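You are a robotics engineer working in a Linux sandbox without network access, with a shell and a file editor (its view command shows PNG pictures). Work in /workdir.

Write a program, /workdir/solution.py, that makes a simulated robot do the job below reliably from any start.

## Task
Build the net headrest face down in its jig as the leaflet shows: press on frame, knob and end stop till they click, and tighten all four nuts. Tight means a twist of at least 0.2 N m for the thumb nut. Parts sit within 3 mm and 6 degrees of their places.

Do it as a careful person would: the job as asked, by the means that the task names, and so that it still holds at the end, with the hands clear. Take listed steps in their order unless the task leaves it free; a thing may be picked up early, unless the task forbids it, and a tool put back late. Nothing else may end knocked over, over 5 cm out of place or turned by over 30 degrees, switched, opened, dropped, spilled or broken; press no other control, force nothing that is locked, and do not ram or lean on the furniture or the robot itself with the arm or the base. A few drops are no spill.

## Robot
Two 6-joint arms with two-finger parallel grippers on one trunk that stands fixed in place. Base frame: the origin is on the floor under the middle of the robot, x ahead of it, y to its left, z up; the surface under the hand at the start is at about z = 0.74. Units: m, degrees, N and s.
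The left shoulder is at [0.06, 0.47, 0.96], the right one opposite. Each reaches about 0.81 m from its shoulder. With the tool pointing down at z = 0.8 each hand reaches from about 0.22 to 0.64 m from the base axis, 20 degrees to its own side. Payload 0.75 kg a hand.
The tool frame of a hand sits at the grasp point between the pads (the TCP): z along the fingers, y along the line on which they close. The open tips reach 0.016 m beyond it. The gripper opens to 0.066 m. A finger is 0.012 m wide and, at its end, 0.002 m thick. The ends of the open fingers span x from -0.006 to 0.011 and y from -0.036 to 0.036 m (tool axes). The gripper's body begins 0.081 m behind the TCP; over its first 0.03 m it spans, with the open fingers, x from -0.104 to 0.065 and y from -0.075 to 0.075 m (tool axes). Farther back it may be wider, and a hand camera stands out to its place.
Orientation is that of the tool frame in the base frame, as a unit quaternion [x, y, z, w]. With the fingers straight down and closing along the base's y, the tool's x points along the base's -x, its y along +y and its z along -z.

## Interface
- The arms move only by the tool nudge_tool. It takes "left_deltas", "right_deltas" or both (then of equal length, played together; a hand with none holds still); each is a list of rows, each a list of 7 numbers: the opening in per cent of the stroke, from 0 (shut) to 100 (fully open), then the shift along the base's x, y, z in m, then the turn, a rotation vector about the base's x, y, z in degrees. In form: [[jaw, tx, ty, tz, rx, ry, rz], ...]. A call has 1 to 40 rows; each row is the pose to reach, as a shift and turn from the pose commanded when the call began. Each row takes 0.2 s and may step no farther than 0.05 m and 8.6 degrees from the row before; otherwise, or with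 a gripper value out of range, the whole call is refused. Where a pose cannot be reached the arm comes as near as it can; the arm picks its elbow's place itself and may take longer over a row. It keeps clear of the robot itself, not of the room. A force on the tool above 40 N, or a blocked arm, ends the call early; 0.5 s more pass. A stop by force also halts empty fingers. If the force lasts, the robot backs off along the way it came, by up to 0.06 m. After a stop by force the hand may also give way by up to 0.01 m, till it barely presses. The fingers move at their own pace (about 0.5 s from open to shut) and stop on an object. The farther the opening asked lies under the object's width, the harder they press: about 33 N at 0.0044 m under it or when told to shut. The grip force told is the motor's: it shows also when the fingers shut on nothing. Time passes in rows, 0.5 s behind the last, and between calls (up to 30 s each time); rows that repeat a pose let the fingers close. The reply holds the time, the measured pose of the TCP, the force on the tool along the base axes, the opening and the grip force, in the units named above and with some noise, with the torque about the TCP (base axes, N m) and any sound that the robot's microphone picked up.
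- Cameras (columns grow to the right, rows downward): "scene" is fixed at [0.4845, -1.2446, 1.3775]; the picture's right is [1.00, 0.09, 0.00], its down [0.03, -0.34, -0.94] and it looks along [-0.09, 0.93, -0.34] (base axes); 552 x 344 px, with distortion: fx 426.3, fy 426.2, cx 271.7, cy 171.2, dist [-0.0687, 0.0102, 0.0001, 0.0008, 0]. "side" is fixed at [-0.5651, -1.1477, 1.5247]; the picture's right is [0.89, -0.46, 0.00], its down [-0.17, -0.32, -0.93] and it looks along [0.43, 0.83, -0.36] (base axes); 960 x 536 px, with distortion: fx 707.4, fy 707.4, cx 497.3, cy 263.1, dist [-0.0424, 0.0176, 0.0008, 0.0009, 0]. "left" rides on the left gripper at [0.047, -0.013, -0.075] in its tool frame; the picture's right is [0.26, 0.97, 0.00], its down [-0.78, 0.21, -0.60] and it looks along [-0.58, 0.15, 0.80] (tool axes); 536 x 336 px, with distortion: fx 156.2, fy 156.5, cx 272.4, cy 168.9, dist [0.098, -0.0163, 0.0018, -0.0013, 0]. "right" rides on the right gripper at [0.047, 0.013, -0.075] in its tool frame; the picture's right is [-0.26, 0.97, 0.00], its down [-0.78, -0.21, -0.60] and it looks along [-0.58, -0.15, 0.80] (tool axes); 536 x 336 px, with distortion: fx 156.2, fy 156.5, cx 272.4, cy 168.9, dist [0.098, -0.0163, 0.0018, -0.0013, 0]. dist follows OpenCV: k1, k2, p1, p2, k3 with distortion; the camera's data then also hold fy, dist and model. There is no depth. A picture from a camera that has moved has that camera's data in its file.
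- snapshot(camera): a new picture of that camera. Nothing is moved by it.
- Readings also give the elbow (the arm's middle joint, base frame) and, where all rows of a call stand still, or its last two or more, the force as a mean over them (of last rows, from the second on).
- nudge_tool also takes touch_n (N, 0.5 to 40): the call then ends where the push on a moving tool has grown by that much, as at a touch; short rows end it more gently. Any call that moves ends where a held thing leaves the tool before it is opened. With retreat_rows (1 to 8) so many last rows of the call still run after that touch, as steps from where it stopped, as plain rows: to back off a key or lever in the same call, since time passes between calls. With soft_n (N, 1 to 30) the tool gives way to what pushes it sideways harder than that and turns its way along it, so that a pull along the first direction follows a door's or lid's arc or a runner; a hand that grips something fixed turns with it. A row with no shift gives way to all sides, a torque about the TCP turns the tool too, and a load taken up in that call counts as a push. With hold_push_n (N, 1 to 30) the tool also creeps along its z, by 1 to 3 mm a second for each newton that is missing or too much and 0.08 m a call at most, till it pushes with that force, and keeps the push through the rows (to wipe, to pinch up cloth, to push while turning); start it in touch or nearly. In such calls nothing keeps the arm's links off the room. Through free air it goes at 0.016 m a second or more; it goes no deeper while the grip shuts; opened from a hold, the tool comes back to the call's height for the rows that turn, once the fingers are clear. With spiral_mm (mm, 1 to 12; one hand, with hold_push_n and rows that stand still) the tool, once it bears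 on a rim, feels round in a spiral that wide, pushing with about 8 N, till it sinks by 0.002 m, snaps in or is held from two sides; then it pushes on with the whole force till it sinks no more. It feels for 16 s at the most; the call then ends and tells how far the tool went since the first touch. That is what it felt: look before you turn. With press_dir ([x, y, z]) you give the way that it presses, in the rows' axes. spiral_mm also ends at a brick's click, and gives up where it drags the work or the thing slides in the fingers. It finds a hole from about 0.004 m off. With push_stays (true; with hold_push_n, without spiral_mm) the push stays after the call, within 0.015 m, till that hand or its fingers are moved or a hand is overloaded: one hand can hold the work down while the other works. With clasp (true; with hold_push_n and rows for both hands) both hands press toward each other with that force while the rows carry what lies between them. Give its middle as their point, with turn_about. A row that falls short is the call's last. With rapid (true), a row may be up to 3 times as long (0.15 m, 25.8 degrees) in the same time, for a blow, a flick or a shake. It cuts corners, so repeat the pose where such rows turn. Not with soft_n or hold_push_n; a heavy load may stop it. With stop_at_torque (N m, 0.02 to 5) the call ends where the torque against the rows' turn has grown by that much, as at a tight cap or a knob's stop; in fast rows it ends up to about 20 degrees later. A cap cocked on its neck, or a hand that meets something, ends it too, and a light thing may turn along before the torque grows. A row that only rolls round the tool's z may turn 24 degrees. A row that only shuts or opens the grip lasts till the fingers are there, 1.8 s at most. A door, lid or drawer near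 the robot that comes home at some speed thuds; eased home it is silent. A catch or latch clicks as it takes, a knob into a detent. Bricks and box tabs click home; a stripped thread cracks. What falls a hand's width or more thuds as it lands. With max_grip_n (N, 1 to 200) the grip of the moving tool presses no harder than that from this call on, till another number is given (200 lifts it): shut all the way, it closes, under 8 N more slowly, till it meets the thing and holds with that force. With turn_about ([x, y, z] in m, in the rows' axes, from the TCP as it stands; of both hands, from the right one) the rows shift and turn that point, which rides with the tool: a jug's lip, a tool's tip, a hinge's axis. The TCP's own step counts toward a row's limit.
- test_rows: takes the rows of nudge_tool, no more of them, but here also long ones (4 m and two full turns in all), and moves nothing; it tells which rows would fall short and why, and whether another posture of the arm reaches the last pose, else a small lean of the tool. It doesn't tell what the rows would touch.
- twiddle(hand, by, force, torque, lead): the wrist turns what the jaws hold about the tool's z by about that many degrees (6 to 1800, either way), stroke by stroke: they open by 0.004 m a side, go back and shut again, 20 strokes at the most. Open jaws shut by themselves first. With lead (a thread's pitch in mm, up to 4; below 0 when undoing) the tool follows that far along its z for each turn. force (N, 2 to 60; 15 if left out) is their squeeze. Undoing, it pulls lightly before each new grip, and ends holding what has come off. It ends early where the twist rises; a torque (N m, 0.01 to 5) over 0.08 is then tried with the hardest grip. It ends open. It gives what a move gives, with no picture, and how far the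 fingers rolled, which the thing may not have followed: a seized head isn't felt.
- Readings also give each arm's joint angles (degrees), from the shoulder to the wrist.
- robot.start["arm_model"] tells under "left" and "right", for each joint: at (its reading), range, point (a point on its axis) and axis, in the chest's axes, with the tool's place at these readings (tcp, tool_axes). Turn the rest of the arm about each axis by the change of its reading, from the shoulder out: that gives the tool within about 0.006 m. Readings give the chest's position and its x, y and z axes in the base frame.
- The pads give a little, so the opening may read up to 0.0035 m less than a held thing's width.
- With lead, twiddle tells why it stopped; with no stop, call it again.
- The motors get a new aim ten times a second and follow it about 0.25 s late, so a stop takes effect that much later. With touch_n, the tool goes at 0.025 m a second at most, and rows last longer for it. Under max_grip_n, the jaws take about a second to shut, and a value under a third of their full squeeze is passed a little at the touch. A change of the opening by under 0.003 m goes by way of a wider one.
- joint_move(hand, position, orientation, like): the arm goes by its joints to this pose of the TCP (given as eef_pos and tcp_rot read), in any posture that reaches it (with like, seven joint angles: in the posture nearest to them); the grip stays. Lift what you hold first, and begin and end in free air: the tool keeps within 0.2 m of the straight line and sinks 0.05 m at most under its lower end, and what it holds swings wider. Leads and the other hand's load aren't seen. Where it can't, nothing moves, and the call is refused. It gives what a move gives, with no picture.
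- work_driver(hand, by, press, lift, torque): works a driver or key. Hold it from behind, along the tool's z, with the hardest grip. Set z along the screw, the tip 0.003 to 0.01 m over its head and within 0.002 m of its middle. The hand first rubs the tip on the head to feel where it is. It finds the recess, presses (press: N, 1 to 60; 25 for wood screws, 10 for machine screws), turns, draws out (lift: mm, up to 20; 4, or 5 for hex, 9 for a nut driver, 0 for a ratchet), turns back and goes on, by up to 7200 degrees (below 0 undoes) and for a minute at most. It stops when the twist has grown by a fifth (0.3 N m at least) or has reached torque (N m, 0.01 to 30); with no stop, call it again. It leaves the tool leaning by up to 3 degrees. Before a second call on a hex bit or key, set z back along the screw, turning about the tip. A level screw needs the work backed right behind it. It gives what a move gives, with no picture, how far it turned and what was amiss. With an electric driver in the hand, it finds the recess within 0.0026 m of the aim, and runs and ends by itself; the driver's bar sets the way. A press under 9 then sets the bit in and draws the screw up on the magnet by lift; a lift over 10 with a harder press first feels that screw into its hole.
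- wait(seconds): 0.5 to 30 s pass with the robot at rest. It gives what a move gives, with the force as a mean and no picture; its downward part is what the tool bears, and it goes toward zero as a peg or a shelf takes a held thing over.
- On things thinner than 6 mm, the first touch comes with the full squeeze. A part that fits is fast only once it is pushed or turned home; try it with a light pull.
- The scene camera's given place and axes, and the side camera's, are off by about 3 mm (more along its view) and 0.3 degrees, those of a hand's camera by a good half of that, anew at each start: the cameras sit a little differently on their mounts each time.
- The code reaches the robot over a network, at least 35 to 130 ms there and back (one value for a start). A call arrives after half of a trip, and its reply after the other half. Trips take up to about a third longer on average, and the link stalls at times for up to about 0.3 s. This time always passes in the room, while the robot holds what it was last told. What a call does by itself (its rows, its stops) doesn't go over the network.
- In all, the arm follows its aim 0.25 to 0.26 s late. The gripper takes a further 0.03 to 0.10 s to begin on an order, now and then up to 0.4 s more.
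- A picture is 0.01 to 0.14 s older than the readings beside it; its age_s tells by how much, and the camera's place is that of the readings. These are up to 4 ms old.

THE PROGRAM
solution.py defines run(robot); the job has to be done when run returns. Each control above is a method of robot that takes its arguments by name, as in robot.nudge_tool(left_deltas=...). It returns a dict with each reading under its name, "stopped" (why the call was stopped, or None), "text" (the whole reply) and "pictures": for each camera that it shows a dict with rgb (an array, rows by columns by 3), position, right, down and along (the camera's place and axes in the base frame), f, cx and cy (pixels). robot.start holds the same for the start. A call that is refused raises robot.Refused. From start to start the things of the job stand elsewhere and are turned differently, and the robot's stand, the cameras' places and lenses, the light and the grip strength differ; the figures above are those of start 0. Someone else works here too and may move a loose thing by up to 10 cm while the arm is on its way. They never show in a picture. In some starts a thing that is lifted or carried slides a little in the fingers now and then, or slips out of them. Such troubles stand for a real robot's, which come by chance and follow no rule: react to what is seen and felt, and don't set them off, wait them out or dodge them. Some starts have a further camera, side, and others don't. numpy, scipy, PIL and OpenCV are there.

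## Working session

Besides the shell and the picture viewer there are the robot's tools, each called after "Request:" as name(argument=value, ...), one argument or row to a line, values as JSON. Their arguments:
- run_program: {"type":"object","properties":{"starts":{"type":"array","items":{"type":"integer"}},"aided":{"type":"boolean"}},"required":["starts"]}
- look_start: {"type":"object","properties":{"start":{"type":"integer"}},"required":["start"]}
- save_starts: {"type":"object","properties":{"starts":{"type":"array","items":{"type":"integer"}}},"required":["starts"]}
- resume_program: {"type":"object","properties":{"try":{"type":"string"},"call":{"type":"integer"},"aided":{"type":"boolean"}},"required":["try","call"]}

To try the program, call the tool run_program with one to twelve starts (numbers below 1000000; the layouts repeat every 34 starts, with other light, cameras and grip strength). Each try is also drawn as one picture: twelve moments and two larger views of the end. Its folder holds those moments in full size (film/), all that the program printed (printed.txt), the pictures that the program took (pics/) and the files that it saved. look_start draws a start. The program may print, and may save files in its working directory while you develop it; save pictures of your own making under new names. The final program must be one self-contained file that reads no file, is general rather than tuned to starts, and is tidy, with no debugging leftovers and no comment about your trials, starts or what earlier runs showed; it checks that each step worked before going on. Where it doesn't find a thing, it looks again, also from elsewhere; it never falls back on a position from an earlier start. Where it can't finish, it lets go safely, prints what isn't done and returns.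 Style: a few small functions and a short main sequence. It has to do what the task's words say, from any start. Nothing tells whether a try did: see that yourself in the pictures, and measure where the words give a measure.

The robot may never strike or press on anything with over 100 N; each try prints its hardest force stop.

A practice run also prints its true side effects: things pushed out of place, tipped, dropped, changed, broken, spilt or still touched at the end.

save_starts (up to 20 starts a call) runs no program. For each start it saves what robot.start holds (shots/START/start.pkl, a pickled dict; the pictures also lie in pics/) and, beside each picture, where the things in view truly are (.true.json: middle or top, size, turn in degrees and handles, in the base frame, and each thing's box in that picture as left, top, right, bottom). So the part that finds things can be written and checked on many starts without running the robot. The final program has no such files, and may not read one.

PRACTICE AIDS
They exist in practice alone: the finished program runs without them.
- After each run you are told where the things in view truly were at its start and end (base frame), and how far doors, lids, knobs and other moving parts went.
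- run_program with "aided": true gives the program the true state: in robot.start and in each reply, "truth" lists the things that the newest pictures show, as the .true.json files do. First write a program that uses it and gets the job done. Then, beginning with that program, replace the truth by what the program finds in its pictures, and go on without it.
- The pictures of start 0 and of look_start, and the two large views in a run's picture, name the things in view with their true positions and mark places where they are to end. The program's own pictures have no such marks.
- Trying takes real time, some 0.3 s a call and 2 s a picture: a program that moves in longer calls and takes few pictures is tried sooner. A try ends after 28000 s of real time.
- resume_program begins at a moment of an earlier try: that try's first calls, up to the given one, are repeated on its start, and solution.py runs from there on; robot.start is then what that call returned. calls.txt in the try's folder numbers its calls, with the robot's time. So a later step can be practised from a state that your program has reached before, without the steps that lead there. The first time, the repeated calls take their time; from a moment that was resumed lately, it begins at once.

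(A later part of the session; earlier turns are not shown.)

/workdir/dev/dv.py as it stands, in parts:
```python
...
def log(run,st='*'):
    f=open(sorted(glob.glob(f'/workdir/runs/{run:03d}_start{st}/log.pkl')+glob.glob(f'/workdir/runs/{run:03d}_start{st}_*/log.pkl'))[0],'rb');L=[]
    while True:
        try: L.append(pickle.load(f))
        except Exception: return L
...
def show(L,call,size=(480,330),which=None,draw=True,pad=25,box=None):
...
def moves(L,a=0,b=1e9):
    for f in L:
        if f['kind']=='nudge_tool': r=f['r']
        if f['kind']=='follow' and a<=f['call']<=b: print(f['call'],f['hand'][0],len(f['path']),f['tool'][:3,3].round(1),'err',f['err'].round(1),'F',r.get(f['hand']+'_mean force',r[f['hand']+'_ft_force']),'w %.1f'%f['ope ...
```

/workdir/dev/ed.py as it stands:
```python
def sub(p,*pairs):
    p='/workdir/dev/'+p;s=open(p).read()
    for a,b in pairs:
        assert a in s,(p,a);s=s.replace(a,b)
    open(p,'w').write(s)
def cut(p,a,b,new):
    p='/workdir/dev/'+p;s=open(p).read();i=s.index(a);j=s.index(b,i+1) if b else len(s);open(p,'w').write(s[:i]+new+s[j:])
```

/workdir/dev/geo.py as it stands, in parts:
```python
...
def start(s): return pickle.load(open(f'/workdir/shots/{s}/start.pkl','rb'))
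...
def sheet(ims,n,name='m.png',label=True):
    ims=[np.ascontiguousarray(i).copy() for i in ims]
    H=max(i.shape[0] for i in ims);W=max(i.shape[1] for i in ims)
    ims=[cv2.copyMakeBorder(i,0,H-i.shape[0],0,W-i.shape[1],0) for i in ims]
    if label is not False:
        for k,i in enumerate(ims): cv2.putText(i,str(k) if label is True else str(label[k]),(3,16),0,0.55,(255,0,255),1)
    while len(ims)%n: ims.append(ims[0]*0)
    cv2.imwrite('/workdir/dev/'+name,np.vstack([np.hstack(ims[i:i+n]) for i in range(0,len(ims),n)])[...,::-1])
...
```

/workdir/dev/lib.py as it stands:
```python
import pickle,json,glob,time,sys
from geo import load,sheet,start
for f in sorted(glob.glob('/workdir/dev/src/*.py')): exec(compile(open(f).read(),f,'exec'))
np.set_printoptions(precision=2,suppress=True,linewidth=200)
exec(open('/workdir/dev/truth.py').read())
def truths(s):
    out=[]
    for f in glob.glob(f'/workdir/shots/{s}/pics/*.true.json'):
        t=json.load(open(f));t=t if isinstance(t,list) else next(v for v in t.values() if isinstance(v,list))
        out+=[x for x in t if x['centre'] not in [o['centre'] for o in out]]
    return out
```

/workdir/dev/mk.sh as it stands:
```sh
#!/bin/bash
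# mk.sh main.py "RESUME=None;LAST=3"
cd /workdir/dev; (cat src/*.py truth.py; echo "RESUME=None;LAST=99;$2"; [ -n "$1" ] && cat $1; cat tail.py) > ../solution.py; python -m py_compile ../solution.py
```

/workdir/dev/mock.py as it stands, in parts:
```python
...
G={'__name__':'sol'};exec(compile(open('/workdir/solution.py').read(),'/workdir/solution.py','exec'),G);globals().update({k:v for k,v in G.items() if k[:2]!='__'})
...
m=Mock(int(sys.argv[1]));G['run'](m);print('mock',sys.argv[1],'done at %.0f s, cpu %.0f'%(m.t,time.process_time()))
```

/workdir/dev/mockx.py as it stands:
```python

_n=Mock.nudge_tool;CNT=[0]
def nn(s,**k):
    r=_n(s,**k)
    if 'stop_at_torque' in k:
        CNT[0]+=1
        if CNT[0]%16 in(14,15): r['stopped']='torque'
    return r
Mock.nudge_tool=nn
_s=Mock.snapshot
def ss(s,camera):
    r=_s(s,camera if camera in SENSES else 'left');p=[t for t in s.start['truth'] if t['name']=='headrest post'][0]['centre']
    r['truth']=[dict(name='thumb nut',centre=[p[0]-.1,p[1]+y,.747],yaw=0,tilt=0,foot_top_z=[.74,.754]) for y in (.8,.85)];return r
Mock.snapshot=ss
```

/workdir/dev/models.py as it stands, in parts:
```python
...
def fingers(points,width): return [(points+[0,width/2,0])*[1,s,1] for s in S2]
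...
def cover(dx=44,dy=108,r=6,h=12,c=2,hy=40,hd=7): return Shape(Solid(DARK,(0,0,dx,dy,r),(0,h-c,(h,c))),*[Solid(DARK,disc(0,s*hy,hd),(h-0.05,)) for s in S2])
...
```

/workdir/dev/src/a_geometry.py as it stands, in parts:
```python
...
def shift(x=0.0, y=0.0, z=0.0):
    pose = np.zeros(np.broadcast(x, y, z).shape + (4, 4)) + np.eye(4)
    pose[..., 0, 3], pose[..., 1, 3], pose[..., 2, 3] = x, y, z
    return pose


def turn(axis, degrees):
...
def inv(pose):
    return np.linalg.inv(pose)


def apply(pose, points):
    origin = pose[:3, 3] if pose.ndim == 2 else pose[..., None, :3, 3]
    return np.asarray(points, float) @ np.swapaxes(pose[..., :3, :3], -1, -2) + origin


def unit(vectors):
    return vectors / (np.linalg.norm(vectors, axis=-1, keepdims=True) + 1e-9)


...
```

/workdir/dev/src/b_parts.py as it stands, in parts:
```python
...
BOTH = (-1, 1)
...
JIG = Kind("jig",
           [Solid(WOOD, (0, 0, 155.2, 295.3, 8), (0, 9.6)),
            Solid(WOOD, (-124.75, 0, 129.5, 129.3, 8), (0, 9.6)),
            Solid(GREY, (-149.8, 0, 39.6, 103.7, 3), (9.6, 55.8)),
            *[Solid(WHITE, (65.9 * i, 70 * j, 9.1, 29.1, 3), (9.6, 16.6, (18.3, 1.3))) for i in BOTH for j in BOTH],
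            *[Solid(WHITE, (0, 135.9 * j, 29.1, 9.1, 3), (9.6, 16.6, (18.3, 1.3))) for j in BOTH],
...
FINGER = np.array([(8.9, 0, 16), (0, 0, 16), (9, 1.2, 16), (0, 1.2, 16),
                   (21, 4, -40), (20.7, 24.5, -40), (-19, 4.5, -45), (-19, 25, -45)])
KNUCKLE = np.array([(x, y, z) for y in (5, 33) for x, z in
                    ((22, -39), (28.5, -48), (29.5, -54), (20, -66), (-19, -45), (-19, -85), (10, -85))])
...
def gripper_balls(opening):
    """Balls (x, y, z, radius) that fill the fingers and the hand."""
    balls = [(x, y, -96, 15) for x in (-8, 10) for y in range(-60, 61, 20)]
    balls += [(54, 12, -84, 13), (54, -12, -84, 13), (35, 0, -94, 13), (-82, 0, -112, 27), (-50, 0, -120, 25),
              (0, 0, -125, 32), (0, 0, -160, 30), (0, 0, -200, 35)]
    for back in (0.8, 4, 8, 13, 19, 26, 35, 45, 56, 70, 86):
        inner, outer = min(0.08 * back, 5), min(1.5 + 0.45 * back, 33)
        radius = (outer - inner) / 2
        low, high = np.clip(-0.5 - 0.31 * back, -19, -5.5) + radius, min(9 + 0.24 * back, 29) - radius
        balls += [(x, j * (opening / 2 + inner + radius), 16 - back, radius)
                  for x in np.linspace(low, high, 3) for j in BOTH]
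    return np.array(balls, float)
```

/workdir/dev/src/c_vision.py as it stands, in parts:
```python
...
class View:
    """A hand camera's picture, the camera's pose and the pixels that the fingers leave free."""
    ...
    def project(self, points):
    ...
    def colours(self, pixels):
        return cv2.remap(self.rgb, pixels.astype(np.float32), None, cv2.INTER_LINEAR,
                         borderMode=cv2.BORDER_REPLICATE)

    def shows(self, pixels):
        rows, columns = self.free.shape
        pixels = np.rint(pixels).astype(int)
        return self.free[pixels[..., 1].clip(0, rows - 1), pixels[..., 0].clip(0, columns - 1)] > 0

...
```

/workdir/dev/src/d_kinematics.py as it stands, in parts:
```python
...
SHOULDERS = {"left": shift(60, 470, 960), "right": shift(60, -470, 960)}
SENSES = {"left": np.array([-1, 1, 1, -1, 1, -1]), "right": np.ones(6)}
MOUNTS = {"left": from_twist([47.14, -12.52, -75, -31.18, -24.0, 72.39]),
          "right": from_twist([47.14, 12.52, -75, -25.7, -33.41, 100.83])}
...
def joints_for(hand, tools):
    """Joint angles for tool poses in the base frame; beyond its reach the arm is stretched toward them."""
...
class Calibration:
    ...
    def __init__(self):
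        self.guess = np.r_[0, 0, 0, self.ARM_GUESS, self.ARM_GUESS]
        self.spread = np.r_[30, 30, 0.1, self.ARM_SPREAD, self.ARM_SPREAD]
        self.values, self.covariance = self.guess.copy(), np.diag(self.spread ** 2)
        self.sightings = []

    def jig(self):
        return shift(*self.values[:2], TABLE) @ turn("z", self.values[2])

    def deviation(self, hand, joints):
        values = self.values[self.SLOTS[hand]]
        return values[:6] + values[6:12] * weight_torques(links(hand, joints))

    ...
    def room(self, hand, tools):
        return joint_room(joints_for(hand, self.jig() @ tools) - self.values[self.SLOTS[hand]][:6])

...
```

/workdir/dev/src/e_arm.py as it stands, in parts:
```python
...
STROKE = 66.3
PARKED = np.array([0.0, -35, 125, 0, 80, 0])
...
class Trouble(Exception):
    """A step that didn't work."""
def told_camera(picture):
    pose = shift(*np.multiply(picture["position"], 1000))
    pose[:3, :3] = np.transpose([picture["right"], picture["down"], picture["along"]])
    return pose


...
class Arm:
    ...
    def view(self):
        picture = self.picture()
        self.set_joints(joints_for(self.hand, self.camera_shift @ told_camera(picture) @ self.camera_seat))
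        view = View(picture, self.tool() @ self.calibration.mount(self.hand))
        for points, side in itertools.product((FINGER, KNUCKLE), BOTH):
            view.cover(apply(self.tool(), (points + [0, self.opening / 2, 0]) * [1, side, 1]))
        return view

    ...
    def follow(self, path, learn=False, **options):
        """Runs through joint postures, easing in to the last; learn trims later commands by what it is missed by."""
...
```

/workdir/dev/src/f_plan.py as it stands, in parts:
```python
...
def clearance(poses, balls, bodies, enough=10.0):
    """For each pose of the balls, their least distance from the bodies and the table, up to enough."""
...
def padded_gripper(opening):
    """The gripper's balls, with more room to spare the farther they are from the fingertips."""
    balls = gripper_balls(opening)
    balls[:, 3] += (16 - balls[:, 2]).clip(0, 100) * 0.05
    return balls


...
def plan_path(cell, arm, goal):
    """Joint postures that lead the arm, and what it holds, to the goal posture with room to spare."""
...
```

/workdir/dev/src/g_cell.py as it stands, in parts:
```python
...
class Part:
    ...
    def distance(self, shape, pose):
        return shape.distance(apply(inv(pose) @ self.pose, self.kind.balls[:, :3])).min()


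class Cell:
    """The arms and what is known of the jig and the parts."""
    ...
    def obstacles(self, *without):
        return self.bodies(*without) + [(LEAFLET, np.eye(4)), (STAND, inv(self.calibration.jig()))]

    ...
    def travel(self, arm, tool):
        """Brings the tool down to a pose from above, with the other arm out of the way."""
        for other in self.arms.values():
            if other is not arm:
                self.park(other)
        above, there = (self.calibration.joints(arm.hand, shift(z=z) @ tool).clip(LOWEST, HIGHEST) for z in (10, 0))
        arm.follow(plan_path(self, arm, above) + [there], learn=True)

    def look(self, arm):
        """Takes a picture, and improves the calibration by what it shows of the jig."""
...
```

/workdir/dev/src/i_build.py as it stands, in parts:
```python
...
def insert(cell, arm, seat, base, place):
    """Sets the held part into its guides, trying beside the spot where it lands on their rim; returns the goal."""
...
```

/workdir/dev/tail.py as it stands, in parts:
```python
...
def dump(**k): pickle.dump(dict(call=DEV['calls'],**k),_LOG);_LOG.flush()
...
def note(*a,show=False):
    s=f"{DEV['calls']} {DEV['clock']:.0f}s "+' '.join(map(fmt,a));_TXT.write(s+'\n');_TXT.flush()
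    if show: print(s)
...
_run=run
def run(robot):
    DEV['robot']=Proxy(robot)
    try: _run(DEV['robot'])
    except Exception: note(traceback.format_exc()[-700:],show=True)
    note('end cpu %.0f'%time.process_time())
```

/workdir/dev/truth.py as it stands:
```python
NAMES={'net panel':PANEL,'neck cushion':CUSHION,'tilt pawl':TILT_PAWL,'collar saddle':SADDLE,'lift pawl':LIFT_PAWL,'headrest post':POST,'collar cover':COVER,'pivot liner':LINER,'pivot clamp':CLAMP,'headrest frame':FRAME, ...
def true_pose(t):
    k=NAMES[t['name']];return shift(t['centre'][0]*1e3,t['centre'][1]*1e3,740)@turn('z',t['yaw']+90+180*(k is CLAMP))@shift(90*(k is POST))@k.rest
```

```bash
cd /workdir/runs; sed -n '/step 4 /,$p' 021_start8/notes.txt | cut -c1-200; echo;  sed -n '/step 4 /,$p' 021_start16/notes.txt | awk '!/held/ || NR<16' | cut -c1-200 | head -32; grep -c " in " 021*/notes.txt
```

```text
157 299s == step 4 liner cpu 15
157 299s plan liner True left 2.51 [0.0 8.9 21.3] [90.0 0.0 -140.0]
160 314s seen [-0.3 0.2 -0.0 -0.0 -0.0 0.7] 0.90
162 316s seen [0.1 -0.3 -0.2 -0.1 -0.0 -0.0] 0.80
164 318s seen [0.2 -0.1 -0.5 -0.1 0.0 0.6] 0.68
165 320s at grip [1.2 -0.0 0.1 -0.0 -0.3 0.1]
166 321s width 23.00 24.00 [1.2 -0.0 0.1 -0.0 -0.4 0.0]
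168 323s held [0.4 0.0 -0.0 -0.3 0.8 0.5] 0.60 [0.8 -0.0 -0.8 -0.4 1.2 0.6] 0.61
170 329s held [0.3 0.1 -0.1 -0.3 0.7 0.5] 0.69 [1.5 -0.0 -2.5 -0.3 1.7 0.5] 0.77
172 331s held [0.4 0.1 -0.1 -0.2 1.1 0.6] 0.67 [1.5 -0.1 -2.5 -0.1 2.4 0.8] 0.77
174 333s held [0.3 0.1 0.1 0.2 3.5 -0.2] 0.72 [-0.5 0.1 1.5 0.2 2.9 -0.1] 0.94
174 333s TROUBLE the left arm doesn't reach
174 333s end cpu 17

135 254s == step 4 liner cpu 12
135 254s plan liner True right 0.54 [0.0 6.3 22.4] [90.0 0.0 -156.0]
137 260s seen [0.5 0.8 -0.1 -0.0 0.0 0.5] 0.87
139 263s seen [0.1 -0.2 -0.2 -0.0 0.0 -0.3] 0.76
141 264s seen [-0.1 0.3 -0.4 -0.1 0.0 -0.4] 0.67
142 266s at grip [0.1 -0.3 -0.1 0.0 -0.0 0.3]
143 268s width 23.00 24.00 [0.4 0.0 -0.2 0.2 -0.1 0.3]
145 270s held [0.0 -0.1 0.0 -0.0 1.0 0.0] 0.36 [-2.1 0.2 5.9 0.1 8.0 0.1] 0.35
147 275s held [0.0 0.1 -0.1 0.1 -0.3 -0.3] 0.79 [1.2 0.2 -2.5 0.2 -0.6 -0.2] 0.96
149 277s held [0.0 0.1 -0.0 0.0 -0.2 0.1] 0.94 [0.5 0.1 -1.0 0.1 -0.4 0.1] 0.97
151 279s held [-0.1 0.1 -0.0 0.1 -0.2 0.0] 0.97 [-0.1 0.1 -0.0 0.1 -0.6 0.1] 0.97
152 281s in [0.0 0.0] [0.5 1.3 4.7 0.4 0.0 0.1] 5.20
154 283s held [-0.1 0.1 -0.0 0.0 -0.1 0.0] 0.97 [0.1 0.1 -0.3 0.1 -0.3 0.1] 0.97
155 286s in [0.0 -0.2] [0.1 1.4 4.9 0.5 0.1 0.1] 5.20
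157 287s held [-0.1 0.1 -0.0 0.0 -0.2 0.0] 0.97 [-0.1 0.1 -0.1 0.1 -0.7 0.1] 0.97
158 290s in [0.0 -0.5] [0.2 1.0 4.8 0.2 0.1 0.0] 5.20
161 294s in [0.0 -0.8] [0.6 1.1 4.8 0.5 -0.2 0.1] 5.20
164 298s in [-0.2 -0.8] [-0.0 0.6 4.9 0.2 0.0 0.1] 5.20
167 302s in [-0.2 -1.0] [0.6 0.9 5.2 0.4 -0.0 0.0] 5.20
170 306s in [-0.5 -1.0] [0.5 0.8 5.2 0.5 -0.2 0.1] 5.20
173 310s in [-1.0 -0.8] [0.4 1.8 5.1 0.5 -0.2 -0.2] 5.20
176 314s in [-0.8 -1.0] [0.5 1.1 5.1 0.5 -0.1 -0.1] 5.20
179 318s in [-0.5 -1.2] [-0.3 0.8 5.0 0.2 -0.0 0.0] 5.20
182 322s in [0.5 -1.2] [4.1 1.8 9.4 0.8 -0.6 -0.2] 5.20
185 326s in [0.5 -1.2] [0.5 1.9 5.3 0.4 -0.0 -0.1] 5.20
188 330s in [0.5 -1.2] [1.4 1.0 5.0 0.4 -0.2 -0.2] 5.20
191 334s in [0.0 -1.5] [0.9 1.7 5.3 0.7 -0.3 0.1] 5.20
194 338s in [0.0 -1.5] [4.3 1.6 9.2 1.0 -0.9 -0.2] 5.20
197 342s in [0.0 -1.5] [2.7 0.4 9.1 0.7 -0.6 -0.2] 5.20
200 346s in [-0.2 -1.5] [0.7 0.4 5.1 0.3 -0.2 0.2] 5.20
203 350s in [-1.5 -0.2] [0.3 0.9 5.0 0.4 -0.2 0.2] 5.20
206 354s in [-1.0 -1.2] [-0.1 0.6 4.9 0.5 -0.2 0.1] 5.20
021_start16/notes.txt:26
021_start2/notes.txt:2
021_start27/notes.txt:0
021_start31/notes.txt:3
021_start4/notes.txt:6
021_start8/notes.txt:8
```

```bash
cd /workdir/dev; python -c "
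from dv import *
ims=[]
L=log(21,4);ims+=[show(L,71,draw=False),show(L,77,draw=False)]
L=log(21,27);ims+=[show(L,42),show(L,45,draw=False)];moves(L,41,44)
L=log(21,8);ims+=[show(L,172,which=2),show(L,174,which=2)]
sheet(ims,3)"
```

```text
41 l 2 [-96.7 192.2  38.7] err [-0.4  0.5 -0.4  0.2  0.1  0.1] F [-0.9, 0.9, 2.4] w 36.1
43 l 3 [-94.2 187.6  28.3] err [ 2.1 -4.3  8.6  0.1 -0.8 -0.9] F [-5.9, 5.7, 13.6] w 36.1
```

View /workdir/dev/m.png

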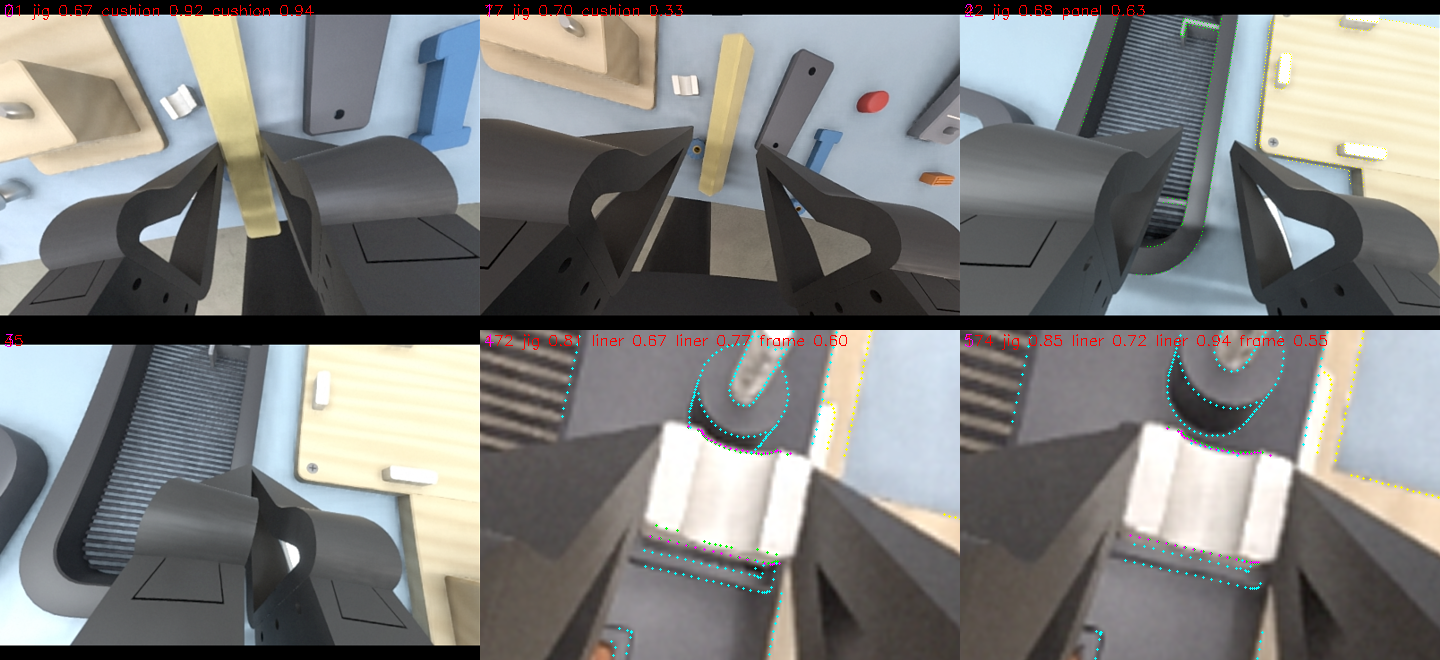

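```bash
cd /workdir/dev
python -c "
from lib import *
print([round(t['yaw']) for s in range(34) for t in truths(s) if t['name']=='net panel'])
print(np.array([[*start(s)['left_eef_pos'],*start(s)['right_eef_pos']] for s in range(40)]).T.round(2)[:,:16])
for s in (0,1,2,3,16,18,24,26,28,31):
    T=truths(s);j=np.array([t for t in T if t['name']=='headrest post'][0]['centre'][:2])*1e3+[47,396];print(s,[(t['name'],np.array(t['centre'][:2])*1e3-j,t['size'],t['yaw']) for t in T if t['name'] not in NAMES][:2])
sheet([cv2.resize(start(s)['pictures'][h]['rgb'],(357,224),interpolation=3) for s in (0,2,4,31,18,26,37,39) for h in ('left','right')],4)"
```

```text
[175, -178, 5, 2, 2, -5, -3, 0, -3, 0, -2, -2, 4, -2, 0, 3, 1, -1, -176, 3, 1, 1, 0, 0, -5, -1, 0, 0, 7, -3, 0, -1, -9, -2]
[[ 0.43  0.33  0.32  0.32  0.4   0.42  0.31  0.34  0.35  0.37  0.43  0.43  0.37  0.34  0.4   0.3 ]
 [ 0.27  0.25  0.15  0.16  0.37  0.35  0.36  0.11  0.23  0.41  0.36  0.38  0.33  0.25  0.34  0.18]
 [ 1.01  1.06  1.06  1.05  1.01  1.04  1.01  1.04  1.02  1.1   1.03  1.05  1.07  1.02  1.01  1.1 ]
 [ 0.28  0.35  0.33  0.34  0.29  0.35  0.29  0.35  0.33  0.35  0.35  0.35  0.29  0.35  0.35  0.33]
 [-0.07 -0.06 -0.12 -0.1   0.01 -0.02  0.01 -0.22 -0.11 -0.01 -0.02 -0.02  0.02 -0.06  0.01 -0.13]
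 [ 1.06  0.97  1.04  0.98  0.97  1.01  0.99  1.05  0.98  0.97  0.97  0.97  0.97  1.02  0.97  1.01]]
0 []
1 []
2 []
3 []
16 []
18 []
24 []
26 []
28 []
31 []
```

View /workdir/dev/m.png

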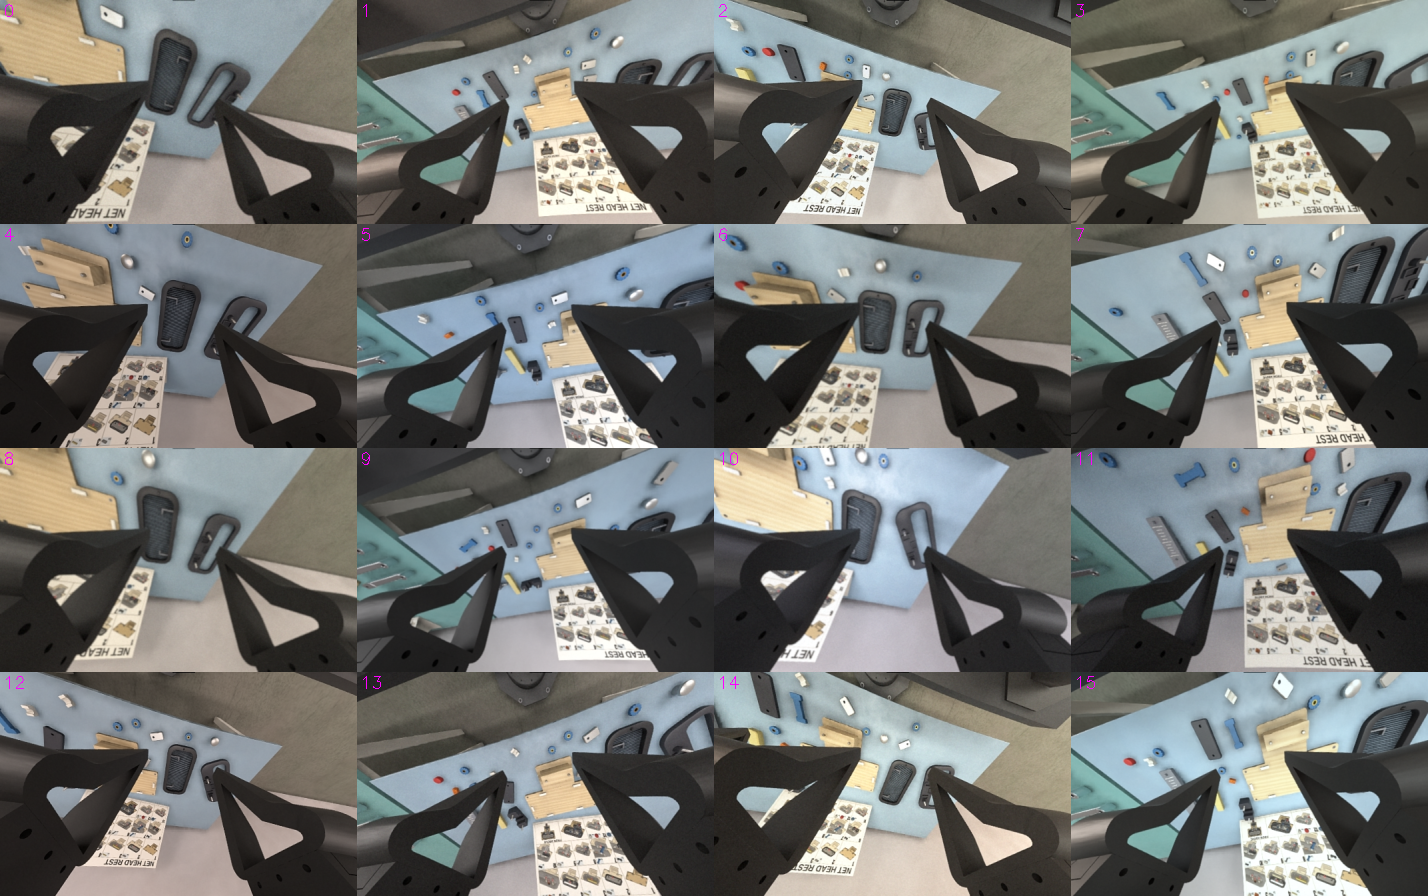

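```bash
cd /workdir/dev; cat > src/h_survey.py <<'EOF'
# ---------------------------------------------------------------- finding things

def level_grid(x, y, z=0.0):
    return np.stack(np.broadcast_arrays(x[:, None], y, z), -1).astype(float)


def correlate(image, template):
    return cv2.filter2D(image.astype(np.float32), -1, template.astype(np.float32), borderType=cv2.BORDER_CONSTANT)


def spot_jig(view):
    """How well a patch of wood on the blue table matches the jig, and where it is."""
    steps = np.arange(-600, 601, 5.0)
    grid = level_grid(steps, steps, 9.0)
    pixels = view.project(grid)
    red, _, blue = np.moveaxis(view.colours(pixels), -1, 0)
    warmth = view.shows(pixels) * ((red - blue) / (red + blue + 20) * 10).clip(-1, 1)
    gap = JIG.shape.distance(grid[70:-70, 70:-70])
    ring = (gap > 0) & (gap < 30)
    scores = correlate(warmth, (gap < 0) / (gap < 0).sum() - ring / ring.sum())
    return scores.max(), grid.reshape(-1, 3)[scores.argmax(), :2]


def viewpoints(cell, hand, target, distances):
    """Free tool poses from which the camera sees a point of the table above its fingers."""
    sights = apply(MOUNTS[hand], np.outer(distances, unit(np.array([0, -0.55, 1]))))
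    leans = turn("z", np.arange(0, 360, 20))[:, None] @ turn("y", np.arange(130, 231, 12.5))
    tools = (shift(*target) @ leans[:, :, None] @ shift(*-sights.T)).reshape(-1, 4, 4)
    tools = tools[cell.calibration.room(hand, tools) > 5]
    if len(tools):
        tools = tools[clearance(tools, padded_gripper(STROKE), cell.obstacles(), 50) > 49]
    return tools


def look_at(cell, target, distance=270, aside=(0, 0)):
    """A picture of a point of the table, taken from about aside of straight above it."""
    options = []
    for hand, arm in cell.arms.items():
        for tool in viewpoints(cell, hand, target, distance + np.array([0, 40, 80, 140])):
            away = (tool @ MOUNTS[hand])[:3, 3] - [*np.add(target, aside), distance]
            swing = np.abs(joints_for(hand, cell.calibration.jig() @ tool) - arm.joints).max()
            options.append((np.linalg.norm(away) + swing / 3, arm, tool))
    if not options:
        raise Trouble("a place can't be looked at")
    _, arm, tool = min(options, key=lambda option: option[0])
    arm.jaws = STROKE
    cell.travel(arm, tool)
    return cell.look(arm)


def find_jig(cell):
    for waist in (None, 35, 55, 15):
        sightings = []
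        for arm in cell.arms.values():
            if waist:
                arm.follow(plan_path(cell, arm, PARKED + [waist * SENSES[arm.hand][0], 10, -20, 0, -10, 0]))
            sightings.append(spot_jig(arm.view()))
        score, place = max(sightings, key=lambda sighting: sighting[0])
        note('jig', sightings)
        if score > 0.7:
            return cell.calibration.move_jig(place)
    raise Trouble("the jig isn't to be seen")


def calibrate(cell, arm):
    """Looks at the jig from the poses that tell most about the arm's errors."""
    calibration, hand = cell.calibration, arm.hand

    def worth(tool):
        joints = calibration.joints(hand, tool)
        far = np.linalg.norm((tool @ MOUNTS[hand])[:3, 3] - [-60, 0, 200 if seen else 290])
        doubt = np.log(np.linalg.det(calibration.doubt(hand, joints))) if seen else 0
        return doubt - np.abs(joints - arm.joints).max() / 80 - (far / 110) ** 2

    seen = 0
    for target in itertools.islice(itertools.cycle(((-70, 0), (-60, 70), (-60, -70))), 16):
        cell.travel(arm, max(viewpoints(cell, hand, target, (220, 290, 370) if seen else (290, 370)), key=worth))
        cell.look(arm)
        seen = sum(sighting[0] == hand for sighting in calibration.sightings)
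        if seen == 7:
            return
    raise Trouble(f"the {hand} camera doesn't make out the jig")


def survey(cell):
    targets = [(x, y * j) for j in BOTH for x, y in ((-210, 70), (-200, 250), (-190, 430), (20, 430), (20, 250))]
    return [look_at(cell, target) for target in targets]


EOF
cat > /tmp/e.py <<'EOF'
import sys;sys.path.insert(0,'/workdir/dev')
from ed import *
sub('src/d_kinematics.py',('np.r_[0, 0, 0, self.ARM_GUESS','np.r_[550, 0, 0, self.ARM_GUESS'),('''    def deviation(''','''    def move_jig(self, by):
        self.guess[:2] += by
        self.values[:2] += by

    def deviation('''))
sub('src/b_parts.py',('''(35, 0, -94, 13), (-82, 0, -112, 27), (-50, 0, -120, 25),
              (0, 0, -125, 32), (0, 0, -160, 30), (0, 0, -200, 35)]''','''(35, 0, -94, 13), (-80, 0, -120, 22), (-50, 0, -120, 25),
              (0, 0, -125, 32), (0, 0, -160, 30), (0, 0, -200, 35)]
    balls += [(x, y, z, 8) for x, z in ((-98, -103), (-104, -115)) for y in (-15, 0, 15)]'''))
open('/workdir/dev/main3.py','w').write('''
def run(robot):
    cell=Cell(robot);find_jig(cell)
    for arm in cell.arms.values(): calibrate(cell,arm);note(len(cell.calibration.sightings),cell.calibration.values[:3],cell.calibration.values[cell.calibration.SLOTS[arm.hand]][:6])
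    dump(kind='survey',truth=robot.start['truth']);survey(cell)
''')
EOF
python /tmp/e.py; cat > q.py <<'EOF'
from lib import *
o=[]
for s in range(40):
    r=start(s);j=np.array([t for t in truths(s) if t['name']=='headrest post'][0]['centre'][:2])*1e3+[47,396];S=[]
    for h in SHOULDERS:
        v=View(r['pictures'][h],shift(-550,0,-740)@told_camera(r['pictures'][h]));tool=v.pose@inv(MOUNTS[h])
        for points, side in itertools.product((FINGER, KNUCKLE), BOTH): v.cover(apply(tool,(points+[0,33,0])*[1,side,1]))
        S.append(spot_jig(v))
    sc,p=max(S,key=lambda s:s[0]);o.append('%.1f/%.0f'%(sc,np.linalg.norm(p+[550,0]-j)))
print(*o)
EOF
python q.py; cat >> mockx.py <<'EOF'
def sj(view):
    p=[t for t in m.start['truth'] if t['name']=='headrest post'][0]['centre'];return 1,np.array(p[:2])*1e3+[47-550,396]
G['spot_jig']=sj
EOF
./mk.sh main3.py "" && for s in 31 4 2; do python mock.py $s | tail -8; done
```

```text
1.1/19 1.3/30 0.9/30 1.1/33 1.1/19 1.2/5 1.3/19 0.9/12 0.8/16 1.0/5 1.2/16 0.9/6 1.2/15 1.2/37 1.3/15 0.6/14 1.2/19 0.7/26 1.3/21 0.8/12 1.1/36 1.0/16 0.8/11 1.0/9 0.9/10 1.2/23 1.1/12 1.2/42 1.0/25 0.9/48 1.0/5 1.0/31 1.1/39 1.1/23 1.1/12 1.0/30 0.7/606 1.1/40 0.9/12 1.2/1
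mock 31 done at 133 s, cpu 4
mock 4 done at 136 s, cpu 4
mock 2 done at 130 s, cpu 4
```

```bash
cd /workdir/dev; sed -i 's/if score > 0.7:/if score > 0.85:/' src/h_survey.py; ./mk.sh main3.py ""
```

```text
(no output)
```

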